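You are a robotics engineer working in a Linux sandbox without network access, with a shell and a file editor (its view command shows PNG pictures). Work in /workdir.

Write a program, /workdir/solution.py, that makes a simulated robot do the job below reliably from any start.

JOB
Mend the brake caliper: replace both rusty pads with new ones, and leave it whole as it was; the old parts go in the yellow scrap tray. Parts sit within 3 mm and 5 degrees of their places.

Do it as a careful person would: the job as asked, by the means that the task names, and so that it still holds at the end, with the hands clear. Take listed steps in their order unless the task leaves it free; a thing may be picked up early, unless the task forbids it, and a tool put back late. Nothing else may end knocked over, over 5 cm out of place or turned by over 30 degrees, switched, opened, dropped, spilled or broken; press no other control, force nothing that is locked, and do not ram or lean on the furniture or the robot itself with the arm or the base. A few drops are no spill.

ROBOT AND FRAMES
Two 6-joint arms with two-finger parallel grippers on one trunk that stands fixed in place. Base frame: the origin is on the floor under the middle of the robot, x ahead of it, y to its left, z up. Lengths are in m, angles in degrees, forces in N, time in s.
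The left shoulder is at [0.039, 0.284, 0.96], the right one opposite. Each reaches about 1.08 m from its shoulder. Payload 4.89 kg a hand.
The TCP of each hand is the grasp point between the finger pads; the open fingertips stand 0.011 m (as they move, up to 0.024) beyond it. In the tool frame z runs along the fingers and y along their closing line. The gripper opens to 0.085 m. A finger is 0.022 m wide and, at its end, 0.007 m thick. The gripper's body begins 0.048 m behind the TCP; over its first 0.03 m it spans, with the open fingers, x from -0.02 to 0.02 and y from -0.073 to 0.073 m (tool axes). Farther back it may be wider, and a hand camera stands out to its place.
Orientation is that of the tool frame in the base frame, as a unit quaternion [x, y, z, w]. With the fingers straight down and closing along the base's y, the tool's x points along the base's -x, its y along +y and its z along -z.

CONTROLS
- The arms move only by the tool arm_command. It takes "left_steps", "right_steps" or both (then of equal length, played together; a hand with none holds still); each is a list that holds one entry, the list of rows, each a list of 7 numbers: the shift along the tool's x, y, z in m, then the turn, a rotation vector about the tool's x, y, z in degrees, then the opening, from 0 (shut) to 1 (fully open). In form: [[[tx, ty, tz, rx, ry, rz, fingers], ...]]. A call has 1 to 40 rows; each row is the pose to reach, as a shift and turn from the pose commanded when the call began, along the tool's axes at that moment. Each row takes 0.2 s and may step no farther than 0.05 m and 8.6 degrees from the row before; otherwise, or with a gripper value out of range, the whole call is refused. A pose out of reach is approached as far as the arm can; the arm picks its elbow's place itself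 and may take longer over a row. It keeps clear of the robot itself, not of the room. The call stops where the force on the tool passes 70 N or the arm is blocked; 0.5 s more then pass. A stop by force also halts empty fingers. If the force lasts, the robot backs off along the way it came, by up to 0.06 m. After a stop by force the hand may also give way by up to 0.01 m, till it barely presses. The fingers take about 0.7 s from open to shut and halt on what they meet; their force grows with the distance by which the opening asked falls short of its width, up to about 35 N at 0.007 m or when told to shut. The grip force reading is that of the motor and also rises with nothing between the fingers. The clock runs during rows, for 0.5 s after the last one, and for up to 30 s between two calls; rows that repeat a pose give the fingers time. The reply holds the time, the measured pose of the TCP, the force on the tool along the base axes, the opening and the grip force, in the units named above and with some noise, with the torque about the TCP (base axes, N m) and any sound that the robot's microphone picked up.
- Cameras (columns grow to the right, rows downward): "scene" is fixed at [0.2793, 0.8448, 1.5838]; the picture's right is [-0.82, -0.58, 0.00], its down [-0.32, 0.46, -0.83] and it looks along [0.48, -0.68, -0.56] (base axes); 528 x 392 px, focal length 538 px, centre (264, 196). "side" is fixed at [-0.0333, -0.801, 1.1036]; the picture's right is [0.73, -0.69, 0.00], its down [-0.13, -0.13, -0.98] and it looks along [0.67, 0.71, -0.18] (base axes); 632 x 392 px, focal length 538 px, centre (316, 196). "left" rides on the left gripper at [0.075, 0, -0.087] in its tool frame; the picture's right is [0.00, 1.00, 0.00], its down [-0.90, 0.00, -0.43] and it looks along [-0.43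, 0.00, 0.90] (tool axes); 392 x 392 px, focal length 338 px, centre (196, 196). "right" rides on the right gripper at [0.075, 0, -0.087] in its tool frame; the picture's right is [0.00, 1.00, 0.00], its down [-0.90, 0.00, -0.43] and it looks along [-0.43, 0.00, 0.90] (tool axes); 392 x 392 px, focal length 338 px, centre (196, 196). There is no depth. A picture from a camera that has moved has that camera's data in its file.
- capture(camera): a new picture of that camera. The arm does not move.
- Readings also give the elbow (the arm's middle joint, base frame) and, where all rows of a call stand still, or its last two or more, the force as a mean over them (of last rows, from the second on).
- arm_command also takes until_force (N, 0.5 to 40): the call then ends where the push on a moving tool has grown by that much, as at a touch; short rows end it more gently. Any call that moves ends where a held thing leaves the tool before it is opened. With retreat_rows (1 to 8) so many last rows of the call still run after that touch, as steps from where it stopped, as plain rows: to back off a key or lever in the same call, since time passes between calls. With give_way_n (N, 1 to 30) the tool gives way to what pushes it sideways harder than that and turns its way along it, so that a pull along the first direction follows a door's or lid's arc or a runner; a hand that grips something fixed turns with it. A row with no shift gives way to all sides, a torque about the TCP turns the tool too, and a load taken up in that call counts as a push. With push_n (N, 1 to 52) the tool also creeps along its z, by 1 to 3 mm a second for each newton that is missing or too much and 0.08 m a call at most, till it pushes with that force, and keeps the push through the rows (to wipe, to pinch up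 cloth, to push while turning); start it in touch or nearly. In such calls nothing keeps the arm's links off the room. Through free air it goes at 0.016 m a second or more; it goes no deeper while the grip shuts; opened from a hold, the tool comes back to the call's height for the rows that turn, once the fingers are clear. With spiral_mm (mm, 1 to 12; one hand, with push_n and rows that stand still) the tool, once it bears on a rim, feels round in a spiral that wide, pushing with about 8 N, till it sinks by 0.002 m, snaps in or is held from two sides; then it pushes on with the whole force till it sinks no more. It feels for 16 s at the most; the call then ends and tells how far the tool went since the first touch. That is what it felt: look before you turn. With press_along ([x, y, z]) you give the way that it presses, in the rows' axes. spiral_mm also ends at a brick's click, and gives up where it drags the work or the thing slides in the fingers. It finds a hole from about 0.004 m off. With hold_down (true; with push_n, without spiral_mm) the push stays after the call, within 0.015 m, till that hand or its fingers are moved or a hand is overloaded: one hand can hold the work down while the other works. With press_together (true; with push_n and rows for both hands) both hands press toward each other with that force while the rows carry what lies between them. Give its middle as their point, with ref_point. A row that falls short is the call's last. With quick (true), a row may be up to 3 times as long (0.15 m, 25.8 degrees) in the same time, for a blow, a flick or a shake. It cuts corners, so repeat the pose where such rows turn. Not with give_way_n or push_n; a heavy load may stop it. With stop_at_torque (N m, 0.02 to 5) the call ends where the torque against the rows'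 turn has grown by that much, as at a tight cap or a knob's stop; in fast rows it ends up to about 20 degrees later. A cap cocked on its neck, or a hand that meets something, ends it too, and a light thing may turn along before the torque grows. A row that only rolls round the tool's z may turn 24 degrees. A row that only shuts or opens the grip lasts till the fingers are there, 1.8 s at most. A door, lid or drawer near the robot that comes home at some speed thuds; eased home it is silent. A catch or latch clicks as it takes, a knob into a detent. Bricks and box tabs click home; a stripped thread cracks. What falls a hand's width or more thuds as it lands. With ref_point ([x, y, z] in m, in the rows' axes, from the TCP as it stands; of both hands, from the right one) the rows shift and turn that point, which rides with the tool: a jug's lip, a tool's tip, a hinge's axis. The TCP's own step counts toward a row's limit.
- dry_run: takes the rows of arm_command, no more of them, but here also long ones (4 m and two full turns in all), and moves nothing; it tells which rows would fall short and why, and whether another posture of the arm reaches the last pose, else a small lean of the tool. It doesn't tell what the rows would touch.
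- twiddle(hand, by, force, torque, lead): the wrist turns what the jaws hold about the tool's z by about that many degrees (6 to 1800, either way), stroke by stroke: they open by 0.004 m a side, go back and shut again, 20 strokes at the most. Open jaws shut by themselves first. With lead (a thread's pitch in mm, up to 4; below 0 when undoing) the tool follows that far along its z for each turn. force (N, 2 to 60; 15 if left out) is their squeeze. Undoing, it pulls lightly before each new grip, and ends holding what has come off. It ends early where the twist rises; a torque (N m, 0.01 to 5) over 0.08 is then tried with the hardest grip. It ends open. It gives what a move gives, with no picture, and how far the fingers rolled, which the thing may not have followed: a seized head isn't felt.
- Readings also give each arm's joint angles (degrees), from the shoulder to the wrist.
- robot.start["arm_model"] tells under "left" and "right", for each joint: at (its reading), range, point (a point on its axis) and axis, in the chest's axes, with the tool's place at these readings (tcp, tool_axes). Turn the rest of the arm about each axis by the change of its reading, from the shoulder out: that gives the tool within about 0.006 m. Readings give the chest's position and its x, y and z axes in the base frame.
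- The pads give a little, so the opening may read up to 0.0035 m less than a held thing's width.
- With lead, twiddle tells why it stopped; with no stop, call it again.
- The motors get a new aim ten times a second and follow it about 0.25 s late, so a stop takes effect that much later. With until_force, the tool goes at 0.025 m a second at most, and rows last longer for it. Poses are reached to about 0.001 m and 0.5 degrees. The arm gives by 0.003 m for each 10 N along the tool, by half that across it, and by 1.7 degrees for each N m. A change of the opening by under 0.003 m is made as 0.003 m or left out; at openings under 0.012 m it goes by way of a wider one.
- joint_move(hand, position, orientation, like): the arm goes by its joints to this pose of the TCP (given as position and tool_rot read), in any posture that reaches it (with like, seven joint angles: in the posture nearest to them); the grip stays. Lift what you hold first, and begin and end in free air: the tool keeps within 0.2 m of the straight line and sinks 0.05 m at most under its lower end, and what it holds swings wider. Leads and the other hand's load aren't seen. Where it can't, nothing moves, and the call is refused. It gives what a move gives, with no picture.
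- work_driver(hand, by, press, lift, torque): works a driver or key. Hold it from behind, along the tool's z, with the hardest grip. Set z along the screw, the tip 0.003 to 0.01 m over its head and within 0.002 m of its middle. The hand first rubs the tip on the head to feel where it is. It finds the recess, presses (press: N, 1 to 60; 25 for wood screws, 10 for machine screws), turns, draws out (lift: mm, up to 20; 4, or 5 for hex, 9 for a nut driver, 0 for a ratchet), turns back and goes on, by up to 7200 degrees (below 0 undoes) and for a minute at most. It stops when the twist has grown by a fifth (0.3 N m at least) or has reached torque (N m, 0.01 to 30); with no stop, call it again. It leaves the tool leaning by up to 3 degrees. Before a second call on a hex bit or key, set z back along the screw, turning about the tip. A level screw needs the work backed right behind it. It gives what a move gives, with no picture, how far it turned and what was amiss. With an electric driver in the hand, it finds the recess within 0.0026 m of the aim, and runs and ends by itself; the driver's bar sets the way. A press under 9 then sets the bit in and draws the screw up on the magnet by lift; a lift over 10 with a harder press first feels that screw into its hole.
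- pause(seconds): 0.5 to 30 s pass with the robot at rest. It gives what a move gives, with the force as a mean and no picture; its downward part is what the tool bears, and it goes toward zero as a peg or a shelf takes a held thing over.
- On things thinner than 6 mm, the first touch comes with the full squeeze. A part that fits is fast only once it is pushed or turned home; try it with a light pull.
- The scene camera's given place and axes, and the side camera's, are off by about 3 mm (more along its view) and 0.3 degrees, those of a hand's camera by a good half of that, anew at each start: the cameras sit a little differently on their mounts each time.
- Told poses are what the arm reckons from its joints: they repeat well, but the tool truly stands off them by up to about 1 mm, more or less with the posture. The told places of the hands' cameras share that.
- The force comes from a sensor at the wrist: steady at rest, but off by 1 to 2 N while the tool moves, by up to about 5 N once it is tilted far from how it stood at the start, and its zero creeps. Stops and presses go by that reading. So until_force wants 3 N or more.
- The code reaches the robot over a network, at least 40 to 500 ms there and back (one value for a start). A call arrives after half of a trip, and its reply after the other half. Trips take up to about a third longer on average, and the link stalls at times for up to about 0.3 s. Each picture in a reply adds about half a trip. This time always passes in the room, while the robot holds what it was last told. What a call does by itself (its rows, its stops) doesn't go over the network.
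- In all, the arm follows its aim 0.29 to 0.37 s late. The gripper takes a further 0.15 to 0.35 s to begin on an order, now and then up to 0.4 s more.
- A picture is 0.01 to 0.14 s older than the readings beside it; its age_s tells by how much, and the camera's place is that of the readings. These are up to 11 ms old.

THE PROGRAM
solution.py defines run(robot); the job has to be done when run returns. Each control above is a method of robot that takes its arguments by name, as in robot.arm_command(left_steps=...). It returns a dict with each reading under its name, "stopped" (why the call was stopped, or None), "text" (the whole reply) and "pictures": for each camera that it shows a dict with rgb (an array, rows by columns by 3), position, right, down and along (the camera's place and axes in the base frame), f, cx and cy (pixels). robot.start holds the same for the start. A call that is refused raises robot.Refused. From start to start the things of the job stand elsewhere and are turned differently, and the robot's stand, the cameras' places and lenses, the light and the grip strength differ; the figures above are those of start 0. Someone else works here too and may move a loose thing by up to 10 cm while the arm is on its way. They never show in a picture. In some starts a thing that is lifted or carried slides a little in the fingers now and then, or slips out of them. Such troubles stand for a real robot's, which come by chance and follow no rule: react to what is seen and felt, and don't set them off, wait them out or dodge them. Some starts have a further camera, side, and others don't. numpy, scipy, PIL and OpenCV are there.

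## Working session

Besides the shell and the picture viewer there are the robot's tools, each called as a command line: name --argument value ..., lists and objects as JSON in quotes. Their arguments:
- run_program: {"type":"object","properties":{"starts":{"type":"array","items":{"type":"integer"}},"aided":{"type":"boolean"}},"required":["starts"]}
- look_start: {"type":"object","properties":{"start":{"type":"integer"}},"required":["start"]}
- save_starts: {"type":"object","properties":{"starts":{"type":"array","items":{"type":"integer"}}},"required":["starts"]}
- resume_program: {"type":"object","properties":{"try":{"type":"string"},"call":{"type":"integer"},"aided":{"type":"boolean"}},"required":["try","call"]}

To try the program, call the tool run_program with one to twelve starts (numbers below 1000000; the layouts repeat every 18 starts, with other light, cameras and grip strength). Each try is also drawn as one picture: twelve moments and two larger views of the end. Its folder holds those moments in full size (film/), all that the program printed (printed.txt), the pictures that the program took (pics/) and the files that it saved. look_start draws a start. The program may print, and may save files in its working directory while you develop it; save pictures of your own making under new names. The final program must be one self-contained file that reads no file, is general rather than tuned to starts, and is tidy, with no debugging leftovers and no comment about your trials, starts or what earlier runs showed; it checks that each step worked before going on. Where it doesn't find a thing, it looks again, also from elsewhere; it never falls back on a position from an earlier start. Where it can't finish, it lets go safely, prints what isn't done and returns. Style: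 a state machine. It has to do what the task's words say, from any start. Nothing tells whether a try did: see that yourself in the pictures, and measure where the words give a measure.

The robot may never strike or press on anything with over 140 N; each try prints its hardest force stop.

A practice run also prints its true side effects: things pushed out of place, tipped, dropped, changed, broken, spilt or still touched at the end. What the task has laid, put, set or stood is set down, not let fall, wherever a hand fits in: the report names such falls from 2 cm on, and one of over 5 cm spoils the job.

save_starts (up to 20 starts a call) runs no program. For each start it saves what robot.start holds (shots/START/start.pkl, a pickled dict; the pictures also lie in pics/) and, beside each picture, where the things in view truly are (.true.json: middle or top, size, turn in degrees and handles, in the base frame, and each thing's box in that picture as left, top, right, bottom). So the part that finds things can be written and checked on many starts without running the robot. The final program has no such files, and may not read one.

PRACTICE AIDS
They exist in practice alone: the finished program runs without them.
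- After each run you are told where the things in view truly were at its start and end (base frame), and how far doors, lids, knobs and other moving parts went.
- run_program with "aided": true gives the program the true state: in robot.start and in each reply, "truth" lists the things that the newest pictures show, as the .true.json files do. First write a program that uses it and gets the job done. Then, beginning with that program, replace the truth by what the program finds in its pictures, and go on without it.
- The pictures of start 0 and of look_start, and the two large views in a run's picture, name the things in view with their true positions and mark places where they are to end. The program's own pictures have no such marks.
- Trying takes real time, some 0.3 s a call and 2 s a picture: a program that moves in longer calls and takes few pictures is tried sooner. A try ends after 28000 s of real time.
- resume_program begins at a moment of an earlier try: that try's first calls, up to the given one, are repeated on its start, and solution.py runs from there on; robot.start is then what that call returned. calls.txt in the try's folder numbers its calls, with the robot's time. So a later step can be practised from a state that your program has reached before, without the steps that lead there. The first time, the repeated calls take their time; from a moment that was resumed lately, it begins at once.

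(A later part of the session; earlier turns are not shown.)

```bash
cd /workdir; cat dev/src/30* dev/src/35* dev/src/40* dev/src/45*
```

```text
# ---------------------------------------------------------------- pictures

def ramp(value, zero, one):
    return np.clip((value - zero) / (one - zero), 0, 1)


def likeness(rgb, colour):
    """How much each pixel looks like a colour, from 0 to 1. Yellow and brass look the same."""
    r, g, b = rgb[..., 0], rgb[..., 1], rgb[..., 2]
    reddish, yellowish = (r - g) / (r + g + 20), (g - b) / (g + b + 20)
    if colour == "red":
        return ramp(reddish - np.maximum(yellowish, 0), 0.18, 0.36)
    if colour == "blue":
        return ramp(yellowish, -0.08, -0.18) * ramp(reddish, 0.02, -0.04)
    if colour == "wood":
        return (ramp(yellowish, 0.06, 0.11) * ramp(yellowish, 0.32, 0.24) * ramp(reddish, 0.03, 0.07)
                * ramp(yellowish - reddish, -0.04, 0.0))
    if colour == "rust":
        return (ramp(reddish, 0.07, 0.12) * ramp(reddish, 0.4, 0.3) * ramp(yellowish, 0.015, 0.045)
                * ramp(yellowish - reddish, 0.01, -0.03))
    return ramp(yellowish, 0.2, 0.32) * ramp(reddish, 0.34, 0.24)


class View:
    """One picture with its camera. `robot` holds the parts of the robot that may hide things."""

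    def __init__(self, picture, pose, robot=(), gains=1.0):
        self.rgb = (np.asarray(picture["rgb"]) * gains).astype(np.float32)
        self.pose, self.robot = pose, list(robot)
        self.focal, self.middle = picture["f"], np.array([picture["cx"], picture["cy"]])
        self.size = np.array(self.rgb.shape[1::-1])
        self.origin = pose[:3, 3]
        self.maps = {}

    def project(self, points):
        local = apply(inverse(self.pose), points)
        return local[..., :2] / np.maximum(local[..., 2:], 1e-3) * self.focal + self.middle

    def rays(self, pixels):
        slopes = (np.asarray(pixels, float) - self.middle) / self.focal
        return np.concatenate([slopes, np.ones(slopes.shape[:-1] + (1,))], -1) @ self.pose[:3, :3].T

    def on_level(self, pixels, height):
        rays = self.rays(pixels)
        return self.origin + rays * (height - self.origin[2]) / np.minimum(rays[..., 2:], -1e-3)

    def covers(self, pixels, border=2):
        return ((pixels > border) & (pixels < self.size - border)).all(-1)

    def map(self, colour):
        if colour not in self.maps:
            self.maps[colour] = likeness(cv2.GaussianBlur(self.rgb, (0, 0), 0.7), colour).astype(np.float32)
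        return self.maps[colour]

    @staticmethod
    def sample(image, pixels):
        where = (pixels - 0.5).clip(-9, 9999).astype(np.float32)
        return cv2.remap(image, where[..., 0], where[..., 1], cv2.INTER_LINEAR, borderMode=cv2.BORDER_REPLICATE)


def white_balance(pictures):
    """Gains that make the greyish surroundings grey."""
    pixels = np.concatenate([np.asarray(p, float)[::4, ::4].reshape(-1, 3) for p in pictures])
    pixels = pixels[(pixels.min(1) > 45) & (pixels.max(1) < 245)]
    cast_colour = np.median(pixels / pixels.mean(1, keepdims=True), axis=0)
    return 1 / cast_colour


def camera_pose(picture):
    axes = np.column_stack([picture["right"], picture["down"], picture["along"]])
    return frame(picture["position"], Rotation.from_matrix(axes).as_matrix())


TINTS = ("red", "blue", "yellow", "brass", "wood", "rust")


def outline(view, body, others, spacing=2.5):
    """Visible points of a body's outline (its own frame), their normals and the colours on both sides."""
    to_camera = inverse(view.pose) @ body.pose
    found = []
    for solid in body.solids:
        depth = apply(to_camera, solid.points)[:, 2]
        if not solid.exact or depth.min() < 0.02:
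            continue
        pixels = view.project(apply(body.pose, solid.points))
        ring = cv2.convexHull(pixels.astype(np.float32), returnPoints=False).ravel()
        after = np.roll(ring, -1)
        sides = pixels[after] - pixels[ring]
        ends = np.cumsum(np.linalg.norm(sides, axis=1))
        along = np.arange(spacing / 2, min(ends[-1], 4000), spacing)
        k = np.searchsorted(ends, along)
        rest = (ends[k] - along) / np.linalg.norm(sides[k], axis=1)
        first, second = rest / depth[ring[k]], (1 - rest) / depth[after[k]]
        share = (first / (first + second))[:, None]
        normals = unit(sides[k][:, ::-1] * (1, -1))
        normals *= np.sign(((pixels[ring[k]] - pixels.mean(0)) * normals).sum(1, keepdims=True))
        found.append((share * solid.points[ring[k]] + (1 - share) * solid.points[after[k]], normals,
                      np.full(len(k), solid.colour, "U8")))
    if not found:
        return np.zeros((0, 3)), np.zeros((0, 2)), np.zeros(0, "U8"), np.zeros(0, "U8")
    points, normals, inside = (np.concatenate(column) for column in zip(*found))
    pixels = view.project(apply(body.pose, points))
    own_depth = apply(to_camera, points)[:, 2]
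    keep = np.flatnonzero(view.covers(pixels, 4))
    outside = inside.copy()
    for offset in (0.7, 3.0, -1.5):
        depth, colour = cast([body, *others, *view.robot], view.origin, view.rays(pixels[keep] + offset * normals[keep]))
        if offset > 0:
            outside[keep] = colour
            keep = keep[(colour != inside[keep]) & (depth > own_depth[keep] - 1.5 * MM)]
        else:
            keep = keep[colour == inside[keep]]
    keep = keep[np.isin(inside[keep], TINTS + ("rubber",)) | np.isin(outside[keep], TINTS)]
    return points[keep], normals[keep], inside[keep], outside[keep]


def find_edges(view, pixels, normals, inside, outside, reach):
    """How far along its normal each outline point finds its edge (pixels), and whether it does."""
    offsets = np.arange(-2 * reach - 5, 2 * reach + 6) / 2
    colours = view.sample(view.rgb, pixels[:, None] + offsets[:, None] * normals[:, None])
    member = np.zeros(colours.shape[:2])
    tinted = np.isin(inside, TINTS)
    rubber = inside == "rubber"
    for tint in TINTS:
        member[inside == tint] = likeness(colours[inside == tint], tint)
        behind = ~tinted & ~rubber & (outside == tint)
        member[behind] = 1 - likeness(colours[behind], tint)
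    member[rubber] = -np.log(colours[rubber].mean(2) + 10) * 1.5
    steps = np.lib.stride_tricks.sliding_window_view(member, 11, axis=1) @ np.array([1] * 5 + [0] + [-1] * 5) / 5
    best = (np.minimum(steps, 1 + 0.1 * steps) - 0.25 * np.abs(offsets[5:-5]) / reach).argmax(1)
    rows = np.arange(len(pixels))
    window = colours[rows[:, None], best[:, None] + np.arange(11)]
    window = np.where(rubber[:, None, None], window, window - window.mean(2, keepdims=True))
    inner, outer = window[:, :2].mean(1), window[:, -2:].mean(1)
    contrast = ((inner - outer) ** 2).sum(1)
    share = ((window[:, 2:9] - outer[:, None]) * (inner - outer)[:, None]).sum(2) / (contrast[:, None] + 1e-6)
    return offsets[5 + best] + (share.clip(0, 1).sum(1) - 3.5) / 2, (steps[rows, best] > 0.45) & (contrast > 60)


def nudge(pose, anchor, step):
    """A pose after a step (mm, degrees) along and about the axes of an anchor frame."""
    change = frame(step[:3] * MM, Rotation.from_rotvec(step[3:], degrees=True).as_matrix())
    return anchor @ change @ inverse(anchor) @ pose


def fit(body, views, others, freedom, anchor=None, reaches=(10, 6, 3, 2)):
    """Lay a body's outline on the edges in some views.

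    `freedom` tells how far it may be off (mm, degrees) along and about the axes of `anchor`.
    Returns the fitted body and the share of its outline that lies on edges.
    """
    anchor = body.pose if anchor is None else anchor
    freedom = np.asarray(freedom, float)
    free = np.flatnonzero(freedom)
    step, support, current = np.zeros(6), 0.0, body
    for reach in reaches:
        targets, count = [], 0
        for view in views:
            points, normals, inside, outside = outline(view, current, others)
            if len(points):
                pixels = view.project(apply(current.pose, points))
                offset, good = find_edges(view, pixels, normals, inside, outside, reach)
                targets.append((view, points[good], normals[good], ((pixels * normals).sum(1) + offset)[good]))
                count += len(points)
        if sum(len(t[1]) for t in targets) < 12:
            return current, 0.0

        def misses(trial):
            pose = nudge(body.pose, anchor, trial)
            return np.concatenate([(v.project(apply(pose, p)) * n).sum(1) - at for v, p, n, at in targets])

        for scale in np.geomspace(reach / 2, max(reach / 6, 0.5), 4):
            miss = misses(step)
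            slopes = np.column_stack([(misses(step + 0.01 * e) - miss) / 0.01 for e in np.eye(6)[free]])
            weighted = slopes.T / (1 + (miss / scale) ** 2) ** 2 / 4
            stiffness = 1 / freedom[free] ** 2
            step[free] -= np.linalg.solve(weighted @ slopes + np.diag(stiffness), weighted @ miss + stiffness * step[free])
        current = body.at(nudge(body.pose, anchor, step))
        support = (np.abs(misses(step)) < 1.2).sum() / count
    return current, support


def presence(body, views, others):
    """How much of a body's colour shows where it should (0 to 1), and in how many pixels it should."""
    corners = apply(body.pose, np.concatenate([s.points for s in body.solids if s.colour in TINTS]))
    shown = expected = 0.0
    for view in views:
        pixels = view.project(corners).clip(0, view.size)
        low, high = pixels.min(0), pixels.max(0)
        pitch = max(1.0, np.sqrt(np.prod(high - low) / 900))
        pixels = np.stack(np.meshgrid(*[np.arange(a, b, pitch) for a, b in zip(low, high)]), -1).reshape(-1, 2)
        depth, colour = cast([body], view.origin, view.rays(pixels))
        seen = depth < cast([*others, *view.robot], view.origin, view.rays(pixels))[0]
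        for tint in np.intersect1d(colour[seen], TINTS):
            values = view.sample(view.map(tint), pixels[None, seen & (colour == tint)])
            shown, expected = shown + values.sum() * pitch ** 2, expected + values.size * pitch ** 2
    return shown / max(expected, 1), expected


# ---------------------------------------------------------------- searching the table

CELL, MARGIN = 0.005, 50
GROUND = np.stack(np.meshgrid(np.arange(0.35, 1.35, CELL), np.arange(-0.6, 0.6, CELL), [0.0], indexing="ij"), -1)[:, :, 0]
LOOKALIKES = {"brass": ("yellow", "wood"), "rust": ("red", "wood"), "wood": ("yellow", "brass")}

# Stations along a pin (mm), and how far to either side of each the background shows.
SHAFT_STATIONS, HEAD_STATIONS = np.array([20, 30, 40, 50, 60, 70, 80, 92]), np.array([-6, 0, 6, -16, 17])
SHAFT_ACROSS, HEAD_ACROSS = np.array([-6.5, 6.5, -1.4, 0, 1.4]), np.array([-11, 11, -4, 4])
# Points of a pad (mm): on its rim, on its face, and just beside it.
PAD_RIM, PAD_FACE, PAD_BESIDE = (np.array([(x, y * s, z) for s in SIDES for y, z in points]) * MM for x, points in (
    (0, ((7, 52), (7, 65), (8, 78), (31, 49), (21, 59), (31, 60), (40, 8), (40, 25), (40, 42))),
    (3, ((10, 8), (28, 8), (10, 34), (28, 34))),
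    (0, ((12, -6), (36, -6), (49, 4), (49, 24), (49, 44), (41, 55), (32, 69), (19, 70), (18, 82), (5, 88)))))


def spread(points, count):
    """Some of the points, far from each other."""
    chosen = [0]
    distance = np.full(len(points), np.inf)
    while len(chosen) < min(count, len(points)):
        distance = np.minimum(distance, np.linalg.norm(points - points[chosen[-1]], axis=1))
        chosen.append(distance.argmax())
    return points[chosen]


def scattered(poses, count, freedom, pivot, random):
    """So many poses around each of some poses, off by about `freedom` (mm, degrees) along and about their own axes."""
    steps = random.normal(size=(len(poses) * count, 6)) * freedom
    changes = np.tile(np.eye(4), (len(steps), 1, 1))
    changes[:, :3, :3], changes[:, :3, 3] = Rotation.from_rotvec(steps[:, 3:], degrees=True).as_matrix(), steps[:, :3] * MM
    return np.repeat(poses @ pivot, count, axis=0) @ changes @ inverse(pivot)


def climb(score, poses, freedom, pivot, keep=60):
    """Improve the best of some poses by ever smaller random steps. Returns scores and poses, the best first."""
    random = np.random.default_rng(0)
    scores = np.concatenate([score(poses[k:k + 20000]) for k in range(0, len(poses), 20000)])
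    best = np.argsort(-scores)[:keep]
    scores, poses = scores[best], poses[best]
    for size in np.geomspace(1, 0.1, 12):
        trials = scattered(poses, 50, size * np.asarray(freedom), pivot, random)
        results = score(trials)
        winners = results.reshape(-1, 50).argmax(1) + 50 * np.arange(len(poses))
        better = results[winners] > scores
        scores[better], poses[better] = results[winners[better]], trials[winners[better]]
    order = np.argsort(-scores)
    return scores[order], poses[order]


class Evidence:
    """Where, above the table, several views agree on something that no known thing accounts for."""

    def __init__(self, views, known):
        self.views, self.layers, self.scenery = views, {}, {}
        for view in views:
            pixels = np.stack(np.meshgrid(*[np.arange(1.5, n, 3) for n in view.size]), -1)
            depth, colour = cast([*known, *view.robot], view.origin, view.rays(pixels.reshape(-1, 2)))
            self.scenery[view] = np.minimum(depth, 9).astype(np.float32).reshape(pixels.shape[:2]), colour.reshape(pixels.shape[:2])

    @functools.cache
    def explained(self, view, colours):
        return cv2.dilate(np.isin(self.scenery[view][1], colours).astype(np.float32), np.ones((3, 3)))

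    def in_sight(self, view, points, colours):
        """The pixels of some points, and how far each is neither hidden nor in front of a known thing of some colours."""
        pixels = view.project(points)
        open_to_view = view.sample(self.scenery[view][0], pixels / 3) > (points - view.origin) @ view.pose[:3, 2] - 0.01
        return pixels, view.covers(pixels) * open_to_view * (1 - view.sample(self.explained(view, colours), pixels / 3))

    def layer(self, colour, height):
        key = colour, round(height / CELL)
        if key not in self.layers:
            votes, voters = 0.0, 0.4
            for view in self.views:
                pixels, seen = self.in_sight(view, GROUND + Z * key[1] * CELL, (colour, *LOOKALIKES.get(colour, ())))
                votes, voters = votes + seen * view.sample(view.map(colour), pixels), voters + seen
            self.layers[key] = np.pad((votes / voters).astype(np.float32), MARGIN)
        return self.layers[key]

    def peaks(self, colour, heights, size, count):
        """The places where a patch of a colour, about `size` m across, is likeliest."""
        volume = np.array([cv2.GaussianBlur(self.layer(colour, height), (0, 0), size / CELL / 4)[MARGIN:-MARGIN, MARGIN:-MARGIN]
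                           for height in heights])
        points = GROUND + Z * np.reshape(heights, (-1, 1, 1, 1))
        found = []
        for _ in range(count):
            found.append(points.reshape(-1, 3)[volume.argmax()])
            volume[np.linalg.norm(points - found[-1], axis=-1) < size / 2] = 0
        return found

    def candidates(self, body, yaws, count):
        """The likeliest poses for a body, given as it stands at x = y = 0, once it is turned and shifted."""
        probes = []
        for tint in sorted({s.colour for s in body.solids} & set(TINTS)):
            solids = [s for s in body.solids if s.colour == tint]
            points = np.concatenate([s.centre + 0.8 * (s.points - s.centre) for s in solids])
            points = spread(apply(body.pose, points), 24)
            middle = points.mean(0)
            around = spread(points, 8) - middle
            around = middle + around + unit(around * (1, 1, 0)) * 0.025
            probes += [(tint, p, 1 / len(points)) for p in points] + [(tint, p, -0.4 / len(around)) for p in around]
        rows, columns = GROUND.shape[:2]
        scores = np.zeros((len(yaws), rows, columns), np.float32)
        for score, yaw in zip(scores, yaws):
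            spin = turn(Z, yaw)[:2, :2]
            for tint, point, weight in probes:
                i, j = MARGIN + np.rint(spin @ point[:2] / CELL).astype(int)
                score += weight * self.layer(tint, point[2])[i:i + rows, j:j + columns]
        found = []
        for _ in range(count):
            k, i, j = np.unravel_index(scores.argmax(), scores.shape)
            found.append(upright(GROUND[i, j], yaws[k]) @ body.pose)
            alike = np.abs((np.asarray(yaws) - yaws[k] + 180) % 360 - 180) < 35
            scores[alike, max(0, i - 5):i + 6, max(0, j - 5):j + 6] = -1
        return found

    def pin_score(self, poses):
        """How well each pose fits a brass stub and a thin line that both stand out from what is beside them."""
        heads, axes = poses[:, None, :3, 3], poses[:, None, :3, 0]
        sums, weights = np.zeros((2, len(poses))), np.zeros((2, len(poses)))
        for view in self.views:
            sideways = unit(np.cross(axes, heads - view.origin))
            for k, (stations, across) in enumerate(((HEAD_STATIONS, HEAD_ACROSS), (SHAFT_STATIONS, SHAFT_ACROSS))):
                centres = heads + axes * stations[:, None] * MM
                seen = self.in_sight(view, centres, ("brass", "steel"))[1]
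                pixels = view.project(centres[:, :, None] + sideways[:, :, None] * across[:, None] * MM)
                colours = view.sample(view.rgb, pixels.reshape(len(poses), -1, 2)).reshape(*pixels.shape[:3], 3)
                beside, on = colours[:, :, :2], colours[:, :, 2:]
                contrast = np.abs(on[:, :, None] - beside[:, :, :, None]).max(-1).min(2) / (beside.mean((2, 3))[..., None] + 30)
                if k:
                    value = np.tanh(6 * contrast.mean(2))
                else:
                    value = (np.tanh(6 * contrast) * likeness(on, "brass")).mean(2) * np.where(np.abs(stations) < 10, 1, -0.6)
                sums[k] += (value * seen).sum(1)
                weights[k] += seen.sum(1) if k else seen[:, :3].sum(1)
        head, shaft = sums / (weights + np.array([[1.5], [4]]))
        return head * shaft

    def pad_score(self, poses, colour):
        """How well each pose puts a pad's colour where it shows, and not on its lining or beside it."""
        probes = np.concatenate([PAD_RIM, PAD_FACE, PAD_BESIDE])
        points = (poses[:, :3, :3] @ probes.T + poses[:, :3, 3:]).transpose(0, 2, 1)
        total, weight = 0.0, len(PAD_RIM) / 2
        for view in self.views:
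            pixels, seen = self.in_sight(view, points, (colour,))
            facing = (poses[:, :3, 0] * unit(view.origin - poses[:, :3, 3])).sum(1)
            rim, face, beside = (part.sum(1) for part in np.split(
                seen * view.sample(view.map(colour), pixels), np.cumsum([len(PAD_RIM), len(PAD_FACE)]), axis=1))
            total += rim + face * (1 - 2 * ramp(facing, 0, 0.4)) * (facing > 0) - beside * ramp(np.abs(facing), 0, 0.4)
            weight += seen[:, :len(PAD_RIM)].sum(1)
        return total / weight


# ---------------------------------------------------------------- the robot's shape and reach

WIDEST = 85.2
UPPER_ARM, FOREARM, ARM_OFFSET, WRIST_OFFSET, WRIST_TO_TCP = 0.425, 0.392, 0.134, 0.1, 0.242
STRETCH = 0.806
FINGERS_DOWN = turn(Y, 180)


def fingertip(gap):
    """How far the fingertips stand beyond the TCP (mm) at an opening (mm)."""
    return np.interp(gap, (0, 24, 40, 55, 70, WIDEST), (24.3, 24.2, 23.0, 20.6, 16.8, 11.0))


def fingers(gap, exact=False):
    """The fingers as a hand camera sees them."""
    tip, half = fingertip(gap), gap / 2
    face = [(t * w, tip - back) for t in SIDES for w, back in ((8.3, 0), (10.9, 3.4), (10.9, 37.2))]
    return [solid for s in SIDES for solid in (
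        Solid("rubber", [(x, s * y, z) for x, z in face for y in (half, half + 1.5)], exact),
        Solid("rubber", [(x, s * y, z) for x, z in face for y in (half + 1.5, half + 7.5)], False),
        Solid("rubber", [(t * x, s * (half + y), tip - back) for t in SIDES for x, y, back in
                         ((8, 7, 8), (12, 15, 25), (16, 1, 37), (20, 28, 45), (22, 1, 62), (22, 62 - half / 2, 95))], False))]


def beads(first, last, count):
    first = np.asarray(first, float)
    return first + np.outer(np.arange(count) / (count - 1), last - first)


@functools.lru_cache(maxsize=None)
def hand_balls(gap):
    """Balls (x, y, z, radius) that cover the gripper and its camera, in the tool's frame."""
    tip, half = fingertip(gap), gap / 2
    balls = [[(0, 0, -90, 38), (0, 0, -120, 40), (0, 0, -150, 42)], beads((35, 0, -125, 14), (85, 0, -105, 14), 4),
             [(84, -8, -103, 22), (84, 8, -103, 22), (-42, 0, -112, 20)]]
    for s in SIDES:
        balls += [beads((x, s * (half + 3.5), tip - 3.5, 3.5), (x, s * (half + 3.5), tip - 34, 3.5), 6) for x in (-7.4, 0, 7.4)]
        balls += [[(x, s * (half + y), tip - 2, 2) for x in (-9, 9) for y in (2, 5)]]
        for x in (-6, 6):
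            balls += [beads((x, s * (half + 7), tip - 17, 5), (x, s * (half + 12), tip - 46, 10), 4),
                      beads((x, s * (half + 20), tip - 52, 11), (x, s * (52 + gap / 9), -78, 13), 4),
                      beads((1.4 * x, s * (half + 10), tip - 54, 11), (1.4 * x, s * 15, -75, 12), 3)]
    return np.concatenate(balls) * MM


def placed(balls, pose):
    return np.column_stack([apply(pose, balls[:, :3]), balls[:, 3]])


def posture(base, pose):
    """The stretch of an arm (m), the roll of its wrist (degrees) and balls that cover it."""
    inward = -np.sign(base[1])
    wrist = pose[:3, 3] - WRIST_TO_TCP * pose[:3, 2]
    to = wrist - base
    bearing = np.arctan2(to[1], to[0]) - inward * np.arcsin(min(1, ARM_OFFSET / np.hypot(to[0], to[1])))
    ahead, across = np.array([[np.cos(bearing), np.sin(bearing), 0], [-np.sin(bearing), np.cos(bearing), 0]])
    link = unit(np.cross(pose[:3, 2], across))
    offset = inward * ARM_OFFSET * across
    end = wrist - WRIST_OFFSET * link - offset
    stretch = np.linalg.norm(end - base)
    roll = np.degrees(np.arctan2(pose[:3, 1] @ link, -pose[:3, 0] @ link))
    rise = np.arctan2(end[2] - base[2], (end - base) @ ahead) + np.arccos(
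        np.clip((UPPER_ARM ** 2 + stretch ** 2 - FOREARM ** 2) / (2 * UPPER_ARM * stretch), -1, 1))
    elbow = base + UPPER_ARM * (np.cos(rise) * ahead + np.sin(rise) * Z)
    links = [(base + offset, elbow + offset, 0.062, 6), (elbow, end, 0.047, 10), (end - 0.2 * offset, end + offset, 0.046, 4),
             (end + offset - 0.025 * link, wrist, 0.046, 4), (wrist - 0.025 * pose[:3, 2], wrist + 0.07 * pose[:3, 2], 0.045, 3)]
    return stretch, roll, np.concatenate([beads((*a, r), (*b, r), n) for a, b, r, n in links])


class Hand:
    """One arm with its gripper and camera. The camera's true place is taken from where it sees the fingers."""

    def __init__(self, robot, readings, name):
        self.robot, self.readings, self.name = robot, readings, name
        chest = frame(readings["chest position"], np.transpose(readings["chest axes"]))
        self.base = apply(chest, readings["arm_model"][name]["point"][0])
        self.side = np.sign(self.base[1])
        self.home = frame(self.base + (0.39, -0.04 * self.side, 0.16)) @ FINGERS_DOWN
        self.opening = self.gap
        picture = readings["pictures"][name]
        self.first_pictures = [picture["rgb"]]
        self.told_mount = inverse(self.pose) @ camera_pose(picture)
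        seen, support = fit(Body(fingers(self.gap, exact=True), np.eye(4)), [View(picture, self.told_mount)], [],
                            (2, 2, 2, 0.2, 0.2, 0.2), self.told_mount, (12, 6, 3, 2))
        self.mount = inverse(seen.pose) @ self.told_mount if support > 0.4 else self.told_mount

    @property
    def pose(self):
        axes = Rotation.from_quat(self.readings[self.name + "_tool_rot"]).as_matrix()
        return frame(self.readings[self.name + "_position"], axes)

    @property
    def gap(self):
        return self.readings[self.name + "_finger_gap"] / MM

    @property
    def force(self):
        return np.array(self.readings[self.name + "_wrist_force"])

    def move(self, *waypoints, step=40, opening=None, settle=2, **options):
        """Go straight from pose to pose in rows of `step` mm. Tells why the robot stopped, if it did."""
        self.opening = self.opening if opening is None else opening
        start = self.pose
        poses = route([start, *waypoints], step, min(8.0, step / 4 + 1))
        poses += [poses[-1] if poses else start] * settle
        for first in range(0, len(poses), 40):
            shifts = [inverse(start) @ pose for pose in poses[first:first + 40]]
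            rows = [[*map(float, s[:3, 3]), *map(float, rotation_vector(s)), min(1.0, self.opening / 85)] for s in shifts]
            self.readings.update(self.robot.arm_command(**{self.name + "_steps": [rows]}, **options))
            if self.readings["stopped"]:
                return self.readings["stopped"]
            start = start @ shifts[-1]
        return None

    def look(self):
        picture = self.robot.capture(camera=self.name)["pictures"][self.name]
        tool = camera_pose(picture) @ inverse(self.told_mount)
        self.first_pictures = [*self.first_pictures, picture["rgb"]][:3]
        return View(picture, tool @ self.mount, [Body(fingers(self.gap), tool)], white_balance(self.first_pictures))
```

```bash
cd /workdir; cat dev/src/50* dev/src/60*
```

```text
# ---------------------------------------------------------------- what is where

class Thing(Body):
    """A body that rides on a host (another thing or a hand), or stands alone. Without an offset it is lost."""

    def __init__(self, name, solids):
        self.name, self.solids, self.host, self.offset = name, solids, None, None

    @property
    def pose(self):
        return self.offset if self.host is None else self.host.pose @ self.offset

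    @property
    def known(self):
        return self.offset is not None and (not isinstance(self.host, Thing) or self.host.known)

    def put(self, pose, host=None):
        self.host, self.offset = host, pose if host is None else inverse(host.pose) @ pose

    def lose(self):
        self.host = self.offset = None


class Pin(Thing):
    width, opening, middle, stances = 14, 28, shift(20), [PIN_LYING]
    balls = np.concatenate([beads((-4, 0, 0, 7), (4, 0, 0, 7), 2), beads((14, 0, 0, 3), (99, 0, 0, 3), 12)]) * MM

    def takes_up(self, seat):
        return np.linalg.norm((seat - self.offset)[1:3, 3]) < 12 * MM

    def play(self, world):
        """How far it may be off where it rests."""
        return {world.caliper: (3, 0.4, 0.4, 0, 0, 0), world.rest: (3, 1.5, 1, 0, 0.5, 1),
                world.table: (4, 4, 0, 0, 0, 4)}.get(self.host, (3, 3, 0.3, 0, 0.3, 2))


class Pad(Thing):
    width, opening, middle = 24, 38, shift(z=35)
    balls = np.array([(3, y, z, 8) for y in np.linspace(-35, 35, 7) for z in (8, 23, 38)]
                     + [(0, y, 57, 6) for y in (-29, 0, 29)] + [(0, y, 76, 6) for y in (-6, 6)]) * MM

    @property
    def stances(self):
        """Lying on its back and on its lining."""
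        return [frame(Z * height) @ turn(Y, angle) @ inverse(self.middle)
                for height, angle in ((0.0024, -90), (self.solids[-1].high[0], 90))]

    def takes_up(self, seat):
        return np.linalg.norm((seat - self.offset)[:2, 3]) < 15 * MM

    def play(self, world):
        """How far it may be off where it rests."""
        return {world.caliper: (1.5, 1.5, 2, 1, 2, 1), world.rack: (3, 3, 2, 0.5, 2, 2),
                world.table: (0.5, 8, 8, 8, 0.3, 0.3)}.get(self.host, (3, 8, 8, 8, 3, 3))


class World:
    def __init__(self):
        self.table = Body(TABLE, shift(z=740))
        self.caliper, self.tray, self.rack = Thing("caliper", CALIPER), Thing("tray", TRAY), Thing("pad rack", RACK)
        self.leaflet, self.rest = Thing("leaflet", LEAFLET), Thing("pin rest", REST)
        self.fixtures = [self.caliper, self.tray, self.rack, self.leaflet, self.rest]
        self.pins = [Pin("pin", PIN) for _ in PIN_SEATS]
        self.old_pads = [Pad("rusty pad", OLD_PAD) for _ in PAD_SEATS]
        self.new_pads = [Pad("new pad", NEW_PAD) for _ in RACK_SEATS]
        self.parts = self.pins + self.old_pads + self.new_pads
        for parts, host, seats in ((self.pins, self.caliper, PIN_SEATS), (self.old_pads, self.caliper, PAD_SEATS),
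                                   (self.new_pads, self.rack, RACK_SEATS)):
            for part, seat in zip(parts, seats):
                part.host, part.offset = host, seat

    def things(self, *without):
        return [t for t in self.fixtures + self.parts if t.known and t not in without]

    def riders(self, host):
        return [part for part in self.parts if part.host is host]

    def load(self, hand):
        return next(iter(self.riders(hand)), None)

    def free(self, host, seats, without=None):
        """The poses of those seats of a thing that no part takes up."""
        riders = [part for part in self.riders(host) if part is not without]
        return [host.pose @ seat for seat in seats if not any(part.takes_up(seat) for part in riders)] if host.known else []

    def assembly(self, thing):
        """A thing's solids with those of the parts that sit in it."""
        return thing.solids + [Solid(s.colour, apply(part.offset, s.points) / MM, s.exact)
                               for part in self.riders(thing) for s in part.solids]

    def seated(self, part):
        """Whether a part sits in the caliper as it should."""
        if part.host is not self.caliper:
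            return False
        if isinstance(part, Pin):
            return self.standing_out(part) < 1.5
        return any(distance < 2.8 and angle < 4.5 for distance, angle in
                   (apart(seat @ part.middle, part.offset @ part.middle) for seat in PAD_SEATS))

    def standing_out(self, pin):
        """How far a pin is from being home (mm)."""
        return (PIN_SEATS[0] - inverse(self.caliper.pose) @ pin.pose)[0, 3] / MM

    def in_tray(self, pose):
        return (np.abs(apply(inverse(self.tray.pose), pose[:3, 3]) / MM - (0, 0, 10)) < (55, 118, 25)).all()

    def flat(self, part, pose):
        """The nearest pose in which a part lies flat on the table."""
        stance = max(part.stances, key=lambda stance: stance[2, :3] @ pose[2, :3])
        level = np.abs(stance[2, :3]).argmin()
        lying = turn(Z, heading(pose[:, level]) - heading(stance[:, level])) @ stance
        by = (pose @ part.middle - lying @ part.middle)[:3, 3]
        return moved(lying, (*by[:2], self.table.place[2]))

    def come_to_rest(self, part, pose):
        """Note a part that is in no seat: it lies flat on the table, in the tray, or on something else."""
        distance, angle = apart(self.flat(part, pose) @ part.middle, pose @ part.middle)
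        if self.in_tray(pose @ part.middle):
            part.put(pose, self.tray)
        elif distance < 5 and angle < 6:
            part.put(self.flat(part, pose), self.table)
        else:
            part.put(pose)

    def laid(self, pad, leaning):
        """How a pad that leans with its foot on the tray's floor will lie."""
        stance = pad.stances[int(leaning[2, 0] < 0)]
        place = upright((*leaning[:2, 3], self.tray.place[2] + 0.004), heading(leaning[:, 2]) - heading(stance[:, 2]))
        return place @ moved(stance, stance[:3, 2] * pad.middle[2, 3])


# ---------------------------------------------------------------- choosing grips, places and paths

def tool_pose(tip, tilt, gap):
    """The tool with its fingertips at `tip` (mm), pointing down and by `tilt` towards x."""
    return shift(*tip) @ turn(Y, -tilt) @ FINGERS_DOWN @ shift(z=-fingertip(gap))


def pin_grip(tilt, along, depth):
    return tool_pose((along, 0, -depth), tilt, Pin.width)


def edge_grip(tilt, depth):
    """On the edges of a pad's tab, just clear of its ears, with the fingertips `depth` mm past the plate's middle."""
    tool = tool_pose((0, 0, 0), tilt, Pad.width)
    rim = np.concatenate([beads(a, b, 30) for a, b in itertools.combinations(apply(tool, fingers(Pad.width)[0].points), 2)]) / MM
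    along = depth - rim[:, 0].max()
    return shift(along, 0, 65 - rim[rim[:, 0] + along > -3.5, 2].min()) @ tool


# (cost, tool pose in the part's frame). Firm grips put a part into the caliper; rough ones get it up from anywhere.
FIRM_GRIPS = {
    Pin: [(abs(tilt - 30) / 30 + (7 - depth) / 4, pin_grip(tilt, along, depth))
          for tilt in (20, 25, 30, 37, 45) for along, depth in ((-2.5, 7), (-2.5, 5), (2, 3), (2, 1.5), (2, 0))],
    Pad: [(abs(tilt - 25) / 40, turn(Z, side) @ tool_pose(
        (5 * np.sin(np.radians(2 * tilt)), 0, 64.7 + 11 * abs(np.sin(np.radians(tilt)))), tilt, Pad.width))
        for side in (0, 180) for tilt in (-15, 0, 12, 20, 28, 35, 42, 48, 54)]}
ROUGH_GRIPS = {
    Pin: [(1 + abs(tilt) / 60 + (7 - depth) / 4, pin_grip(tilt, 1, depth) @ turn(Z, spin))
          for tilt in (0, -15, 15, -30, 30, -45, 45) for depth in (6, 3, 1, -0.5) for spin in (0, 180)],
    Pad: [(1 + abs(tilt - 80) / 40 + (11 - depth) / 8, turn(Z, side) @ edge_grip(tilt, depth) @ turn(Z, spin))
          for side in (0, 180) for tilt in (50, 62, 75, 90, 105, 118, 130) for depth in (10.5, 5, 1.2) for spin in (0, 180)]}


def fingertip_push(grip):
    """The tool as in a grip on a pin, but with the front of its shut fingertips against the end of the head."""
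    points = apply(grip, fingers(0)[0].points)
    front = points[points[:, 0].argmax()]
    return moved(grip, (PIN[0].low[0] - front[0], 0, MM - front[2]))


def backed(tool, mm=30):
    """Where the tool waits before it goes in to grip."""
    return raised(tool @ shift(z=-mm), mm / 2)


class Way:
    """Poses that a part goes through, from where it rests to the free air. They go along with their host."""

    def __init__(self, cost, *poses, host=None):
        self.cost, self.host = cost, host
        self.leads_on = lambda: True
        self.offsets = np.array(poses) if host is None else inverse(host.pose) @ np.array(poses)

    @property
    def poses(self):
        return self.offsets if self.host is None else self.host.pose @ self.offsets


def lifts(pose, mm, host=None, cost=0.0):
    return Way(cost, pose, raised(pose, mm), host=host)


def rolled(way, rolls=(0, -10, 10, -20, 20, -30, 30, -40, 40)):
    """The same way for a round part, gripped from further to either side."""
    return [Way(way.cost + (abs(roll) / 25) ** 2, *[pose @ turn(X, roll) for pose in way.poses], host=way.host) for roll in rolls]


class Planner:
    def __init__(self, world, hands):
        self.world, self.hands = world, hands

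    def other(self, hand):
        return next(h for h in self.hands if h is not hand)

    def arm_balls(self, hand, tool, gap):
        loads = [placed(load.balls, tool @ load.offset) for load in self.world.riders(hand)]
        return np.concatenate([posture(hand.base, tool)[2], placed(hand_balls(round(gap)), tool), *loads])

    def room(self, hand, tool, gap, without=(), load=None, rival=None):
        """The least room (mm) that an arm and its load have at a pose; less than 0 where it can't be."""
        stretch, roll, arm = posture(hand.base, tool)
        if stretch > STRETCH or abs(roll) > 168:
            return -np.inf
        bodies = [self.world.table, *self.world.things(*without)]
        balls = placed(hand_balls(round(gap)), tool)
        balls[balls[:, 3] > 0.015, 3] += 0.004
        balls = np.concatenate([balls, arm + (0, 0, 0, 0.012)] + ([] if load is None else [placed(load.balls, tool @ load.offset)]))
        least = clearance(balls, bodies)
        if rival is not None:
            least = min(least, (cdist(balls[:, :3], rival[:, :3]) - balls[:, 3:] - rival[:, 3]).min() - 0.012)
        return least / MM

    def strain(self, hand, tools, gap, without=(), rival=None, needed=0.8):
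        """How awkward some tool poses are: infinite if one is out of reach or touches something."""
        postures = [posture(hand.base, tool) for tool in tools]
        stretch, roll = max(p[0] for p in postures), max(abs(p[1]) for p in postures)
        if stretch > STRETCH or roll > 168:
            return np.inf
        least = 5.0
        for tool in tools:
            least = min(least, self.room(hand, tool, gap, without, rival=rival))
            if least < needed:
                return np.inf
        return max(0, stretch - 0.775) * 25 + max(0, roll - 90) / 80 + max(0, 2.5 - least) / 3

    def best_way(self, hand, part, grip, ways, limit=np.inf, needed=0.8):
        """The cheapest of some ways for a part in a given grip: (cost, way)."""
        best = limit, None
        for way in sorted(ways, key=lambda w: w.cost):
            if way.cost >= best[0]:
                break
            tools = [pose @ grip for pose in way.poses]
            cost = way.cost + self.strain(hand, [*tools, backed(tools[0])], part.opening, (part,), needed=needed)
            if cost < best[0] and way.leads_on():
                best = cost, way
        return best

    def transfer(self, part, grips, sources, targets, hands=None, needed=0.8):
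        """The best (hand, grip, source, target) to take a part one way and put it down another, or None."""
        best, choice = np.inf, None
        for (cost, grip), hand in itertools.product(sorted(grips, key=lambda g: g[0]), hands or self.hands):
            taking, source = self.best_way(hand, part, grip, sources, best - cost, needed)
            if source:
                putting, target = self.best_way(hand, part, grip, targets, best - cost - taking)
                if target:
                    best, choice = cost + taking + putting, (hand, grip, source, target)
        return choice

    def height(self, tool, gap, load):
        """How high above the table the lowest point of a hand and its load is (m)."""
        balls = np.concatenate([hand_balls(round(gap))] + ([placed(load.balls, load.offset)] if load else []))
        return (apply(tool, balls[:, :3])[:, 2] - balls[:, 3]).min() - self.world.table.place[2]

    def ways_up(self, part, pose):
        """Ways to lift a part from where it rests."""
        way = lifts(pose, 75 if part.host is self.world.caliper and isinstance(part, Pad) else 35)
        return rolled(way, (0, -12, 12, -25, 25)) if isinstance(part, Pin) else [way]

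    def drawing(self, pose):
        """Ways out of the caliper for a pin that sits in it."""
        caliper = self.world.caliper
        seat = min((caliper.pose @ seat for seat in PIN_SEATS), key=lambda seat: apart(seat, pose)[0])
        return rolled(Way(0, *[seat @ shift(-out) for out in (0, 30, 75, 118)], host=caliper))

    def pin_seats(self, pin):
        """Ways for a pin from a good view of the caliper nearly into it."""
        caliper = self.world.caliper
        return [way for seat in self.world.free(caliper, PIN_SEATS, pin) for way in rolled(Way(
            0, *[seat @ shift(-out, 0, up) for out, up in ((12, 0), (60, 0), (108, 0), (108, 40), (35, 50))], host=caliper))]

    def pad_seats(self, pad):
        caliper = self.world.caliper
        return [lifts(seat, 75, caliper, k / 2) for k, seat in enumerate(self.world.free(caliper, PAD_SEATS, pad))]

    def stands(self, part):
        """Ways onto the free seats of the pin rest or the pad rack."""
        world = self.world
        if isinstance(part, Pin):
            return [w for seat in world.free(world.rest, REST_SEATS, part) for w in rolled(lifts(seat, 70, world.rest), (0, -12, 12))]
        return [lifts(seat, 50, world.rack) for seat in world.free(world.rack, RACK_SEATS, part) if part in world.new_pads]

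    def leads_on(self, part, pose):
        """Whether a part that lies on the table at a pose can be taken on from there."""
        if isinstance(part, Pin):
            return self.transfer(part, FIRM_GRIPS[Pin], [lifts(pose, 35)], self.pin_seats(part))
        onward = self.stands(part) if part in self.world.new_pads else self.scrap_places(part)
        return self.transfer(part, ROUGH_GRIPS[Pad], [lifts(pose, 35)], onward)

    def berths(self, part):
        """Where a part can be set aside: on its stand, or on the table amid the things that stand on it."""
        world, others = self.world, self.world.things(part)
        ground = ConvexHull(np.concatenate([apply(t.pose, s.points)[:, :2] for t in others if t in world.fixtures for s in t.solids]))
        stances = part.stances
        if isinstance(part, Pad):
            stances = [max(stances, key=lambda stance: stance[2, :3] @ part.pose[2, :3])]
        ways = self.stands(part)
        for yaw, stance in itertools.product(range(0, 360, 30), stances):
            free = []
            for x, y in itertools.product(*[np.arange(a, b, 0.03) for a, b in zip(ground.min_bound, ground.max_bound)]):
                pose = upright((x, y, world.table.place[2]), yaw) @ stance
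                balls = placed(part.balls, pose)
                if (balls[:, :2] @ ground.equations[:, :2].T + ground.equations[:, 2]).max() < -0.005 and clearance(balls, others) > 0.02:
                    free.append(pose)
            if free:
                for place in spread(np.array(free)[:, :3, 3], 12):
                    pose = frame(place, free[0][:3, :3])
                    leads_on = functools.cache(functools.partial(self.leads_on, part, pose))
                    for drop in (0.5, 3, 6):
                        ways.append(lifts(raised(pose, drop), 60, None, 3 + 5 * np.linalg.norm(place - world.caliper.place) + drop / 20))
                        ways[-1].leads_on = leads_on
        return ways

    def scrap_places(self, pad):
        """Ways to lay a pad in the tray: its foot on the floor, leaning first by much and then by little."""
        tray, ways = self.world.tray, []
        for y, yaw, face, lean in itertools.product((-62, -48, 0, 48, 62), (0, 90, 180, 270), (0, 180), (15, 30, 45, 60)):
            foot = tray.pose @ shift(0, y, 7) @ turn(Z, yaw) @ shift(-41)
            flat, steep = (foot @ turn(Y, 90 - angle) @ turn(Z, face) for angle in (13, lean))
            crowd = clearance(placed(pad.balls, flat), [p for p in self.world.riders(tray) if p is not pad], 0.005)
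            hinge = shift(z=72)
            low = moved(steep, (flat @ hinge - steep @ hinge)[:3, 3])
            ways.append(Way(lean / 40 + (y == 0) + 3 * (crowd < 0.003), low, steep, raised(steep, 70), host=tray))
        return ways

    def hold(self, hand, worker, tools, gap):
        """The best pose for shut fingertips to press the caliper down while the other hand goes through `tools`."""
        rival = np.concatenate([self.arm_balls(worker, tool, gap) for tool in tools])
        caliper, best, choice = self.world.caliper, np.inf, None
        spots = [(x, 57.5 * s, 68) for s in SIDES for x in (0, -22, 22)] + [(x, 85 * s, 9) for s in SIDES for x in (0, -45)]
        for spot, swing, tilt, spin in itertools.product(spots, range(-60, 61, 20), (15, 28, 38, 46, 54), (0, 90, -90, 180)):
            place = apply(caliper.pose, np.array(spot) * MM)
            cost = abs(spot[0]) / 100 + abs(tilt - 28) / 60 + abs(swing) / 150 + abs(spin) / 400 + (spot[2] < 20) / 2
            if cost >= best:
                continue
            tool = upright(place, heading(place - hand.base) + swing) @ tool_pose((0, 0, 0), tilt, 0) @ turn(Z, spin)
            balls = placed(hand_balls(0), tool)
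            lowest = balls[(balls[:, 2] - balls[:, 3]).argmin()]
            tool = moved(tool, place - lowest[:3] + Z * lowest[3])
            if self.strain(hand, [raised(tool, 35)], 0) < np.inf:
                room = self.room(hand, raised(tool, 6), 0), self.room(hand, raised(tool, 25), 0, rival=rival)
                cost += self.strain(hand, [raised(tool, 6)], 0, rival=rival) + max(0, 15 - room[1]) / 10
                if room[0] > 5 and cost < best:
                    best, choice = cost, tool
        return choice

    @staticmethod
    def within_reach(hand, tool):
        inward = unit((hand.base - tool[:3, 3]) * (1, 1, 0))
        for _ in range(20):
            if posture(hand.base, tool)[0] > STRETCH - 0.005:
                tool = moved(tool, inward * 0.01)
        return tool

    def stops(self, hand, goal, level):
        """Poses that a path may go by: around its two ends, above them and between them."""
        ends = [hand.pose, goal]
        stops = [*ends, hand.home]
        for end in ends:
            back, aside = unit((hand.base - end[:3, 3]) * (1, 1, 0)), unit((end - self.other(hand).pose)[:3, 3] * (1, 1, 0))
            stops += [moved(end, unit(way) * far) for way in (Z, -end[:3, 2], Z + 2 * back, Z + 2 * aside) for far in (0.03, 0.09, 0.2)]
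        between = (ends[0] + ends[1])[:3, 3] / 2
        ends.append(upright(between, heading(between - hand.base)) @ turn(Y, -20) @ FINGERS_DOWN)
        stops += [moved(end, Z * max(0, level + more - end[2, 3])) for end in ends for more in (0, 0.06, 0.15, 0.27)]
        return stops[:2] + [self.within_reach(hand, stop) for stop in stops[2:]]

    def path(self, hand, goal, gap):
        """Waypoints to a goal that keep over the things and clear of the other arm, or None."""
        load, other = self.world.load(hand), self.other(hand)
        rival = self.arm_balls(other, other.pose, other.gap)
        level = self.world.table.place[2] + (0.2 if isinstance(load, Pad) else 0.16)
        stops = self.stops(hand, goal, level)
        tight = [(end, self.room(hand, end, gap, (load,), load, rival) - 1.5) for end in stops[:2]]

        def clear(a, b, margin, growth):
            poses = route([a, b], 15, 7)
            rolls = [posture(hand.base, pose)[1] for pose in (a, *poses)]
            return np.abs(np.diff(rolls)).max() < 40 and all(
                self.room(hand, pose, gap, (load,), load, rival)
                > min(margin, *[max(room, -60) + growth * apart(pose, end)[0] for end, room in tight]) for pose in poses[::-1])

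        places = np.array(stops)[:, :3, 3]
        low = np.maximum(0, level - np.minimum.outer(places[:, 2], places[:, 2]))
        lengths = cdist(places, places) + 40 * low * cdist(places[:, :2], places[:, :2]) + 0.02
        lengths += [[apart(a, b)[1] * MM for b in stops] for a in stops]
        for margin, growth in ((15, 0.2), (8, 0.08), (3, 0.02)):
            costs, checked = lengths.copy(), set()
            while True:
                total, after = dijkstra(costs, indices=1, return_predecessors=True)
                if np.isinf(total[0]):
                    break
                order = [0]
                while order[-1] != 1:
                    order.append(after[order[-1]])
                for a, b in set(zip(order, order[1:])) - checked:
                    if not clear(stops[a], stops[b], margin, growth):
                        costs[a, b] = costs[b, a] = np.inf
                        break
                    checked.add((a, b))
                else:
                    return [stops[k] for k in order[1:]]
        return None
```

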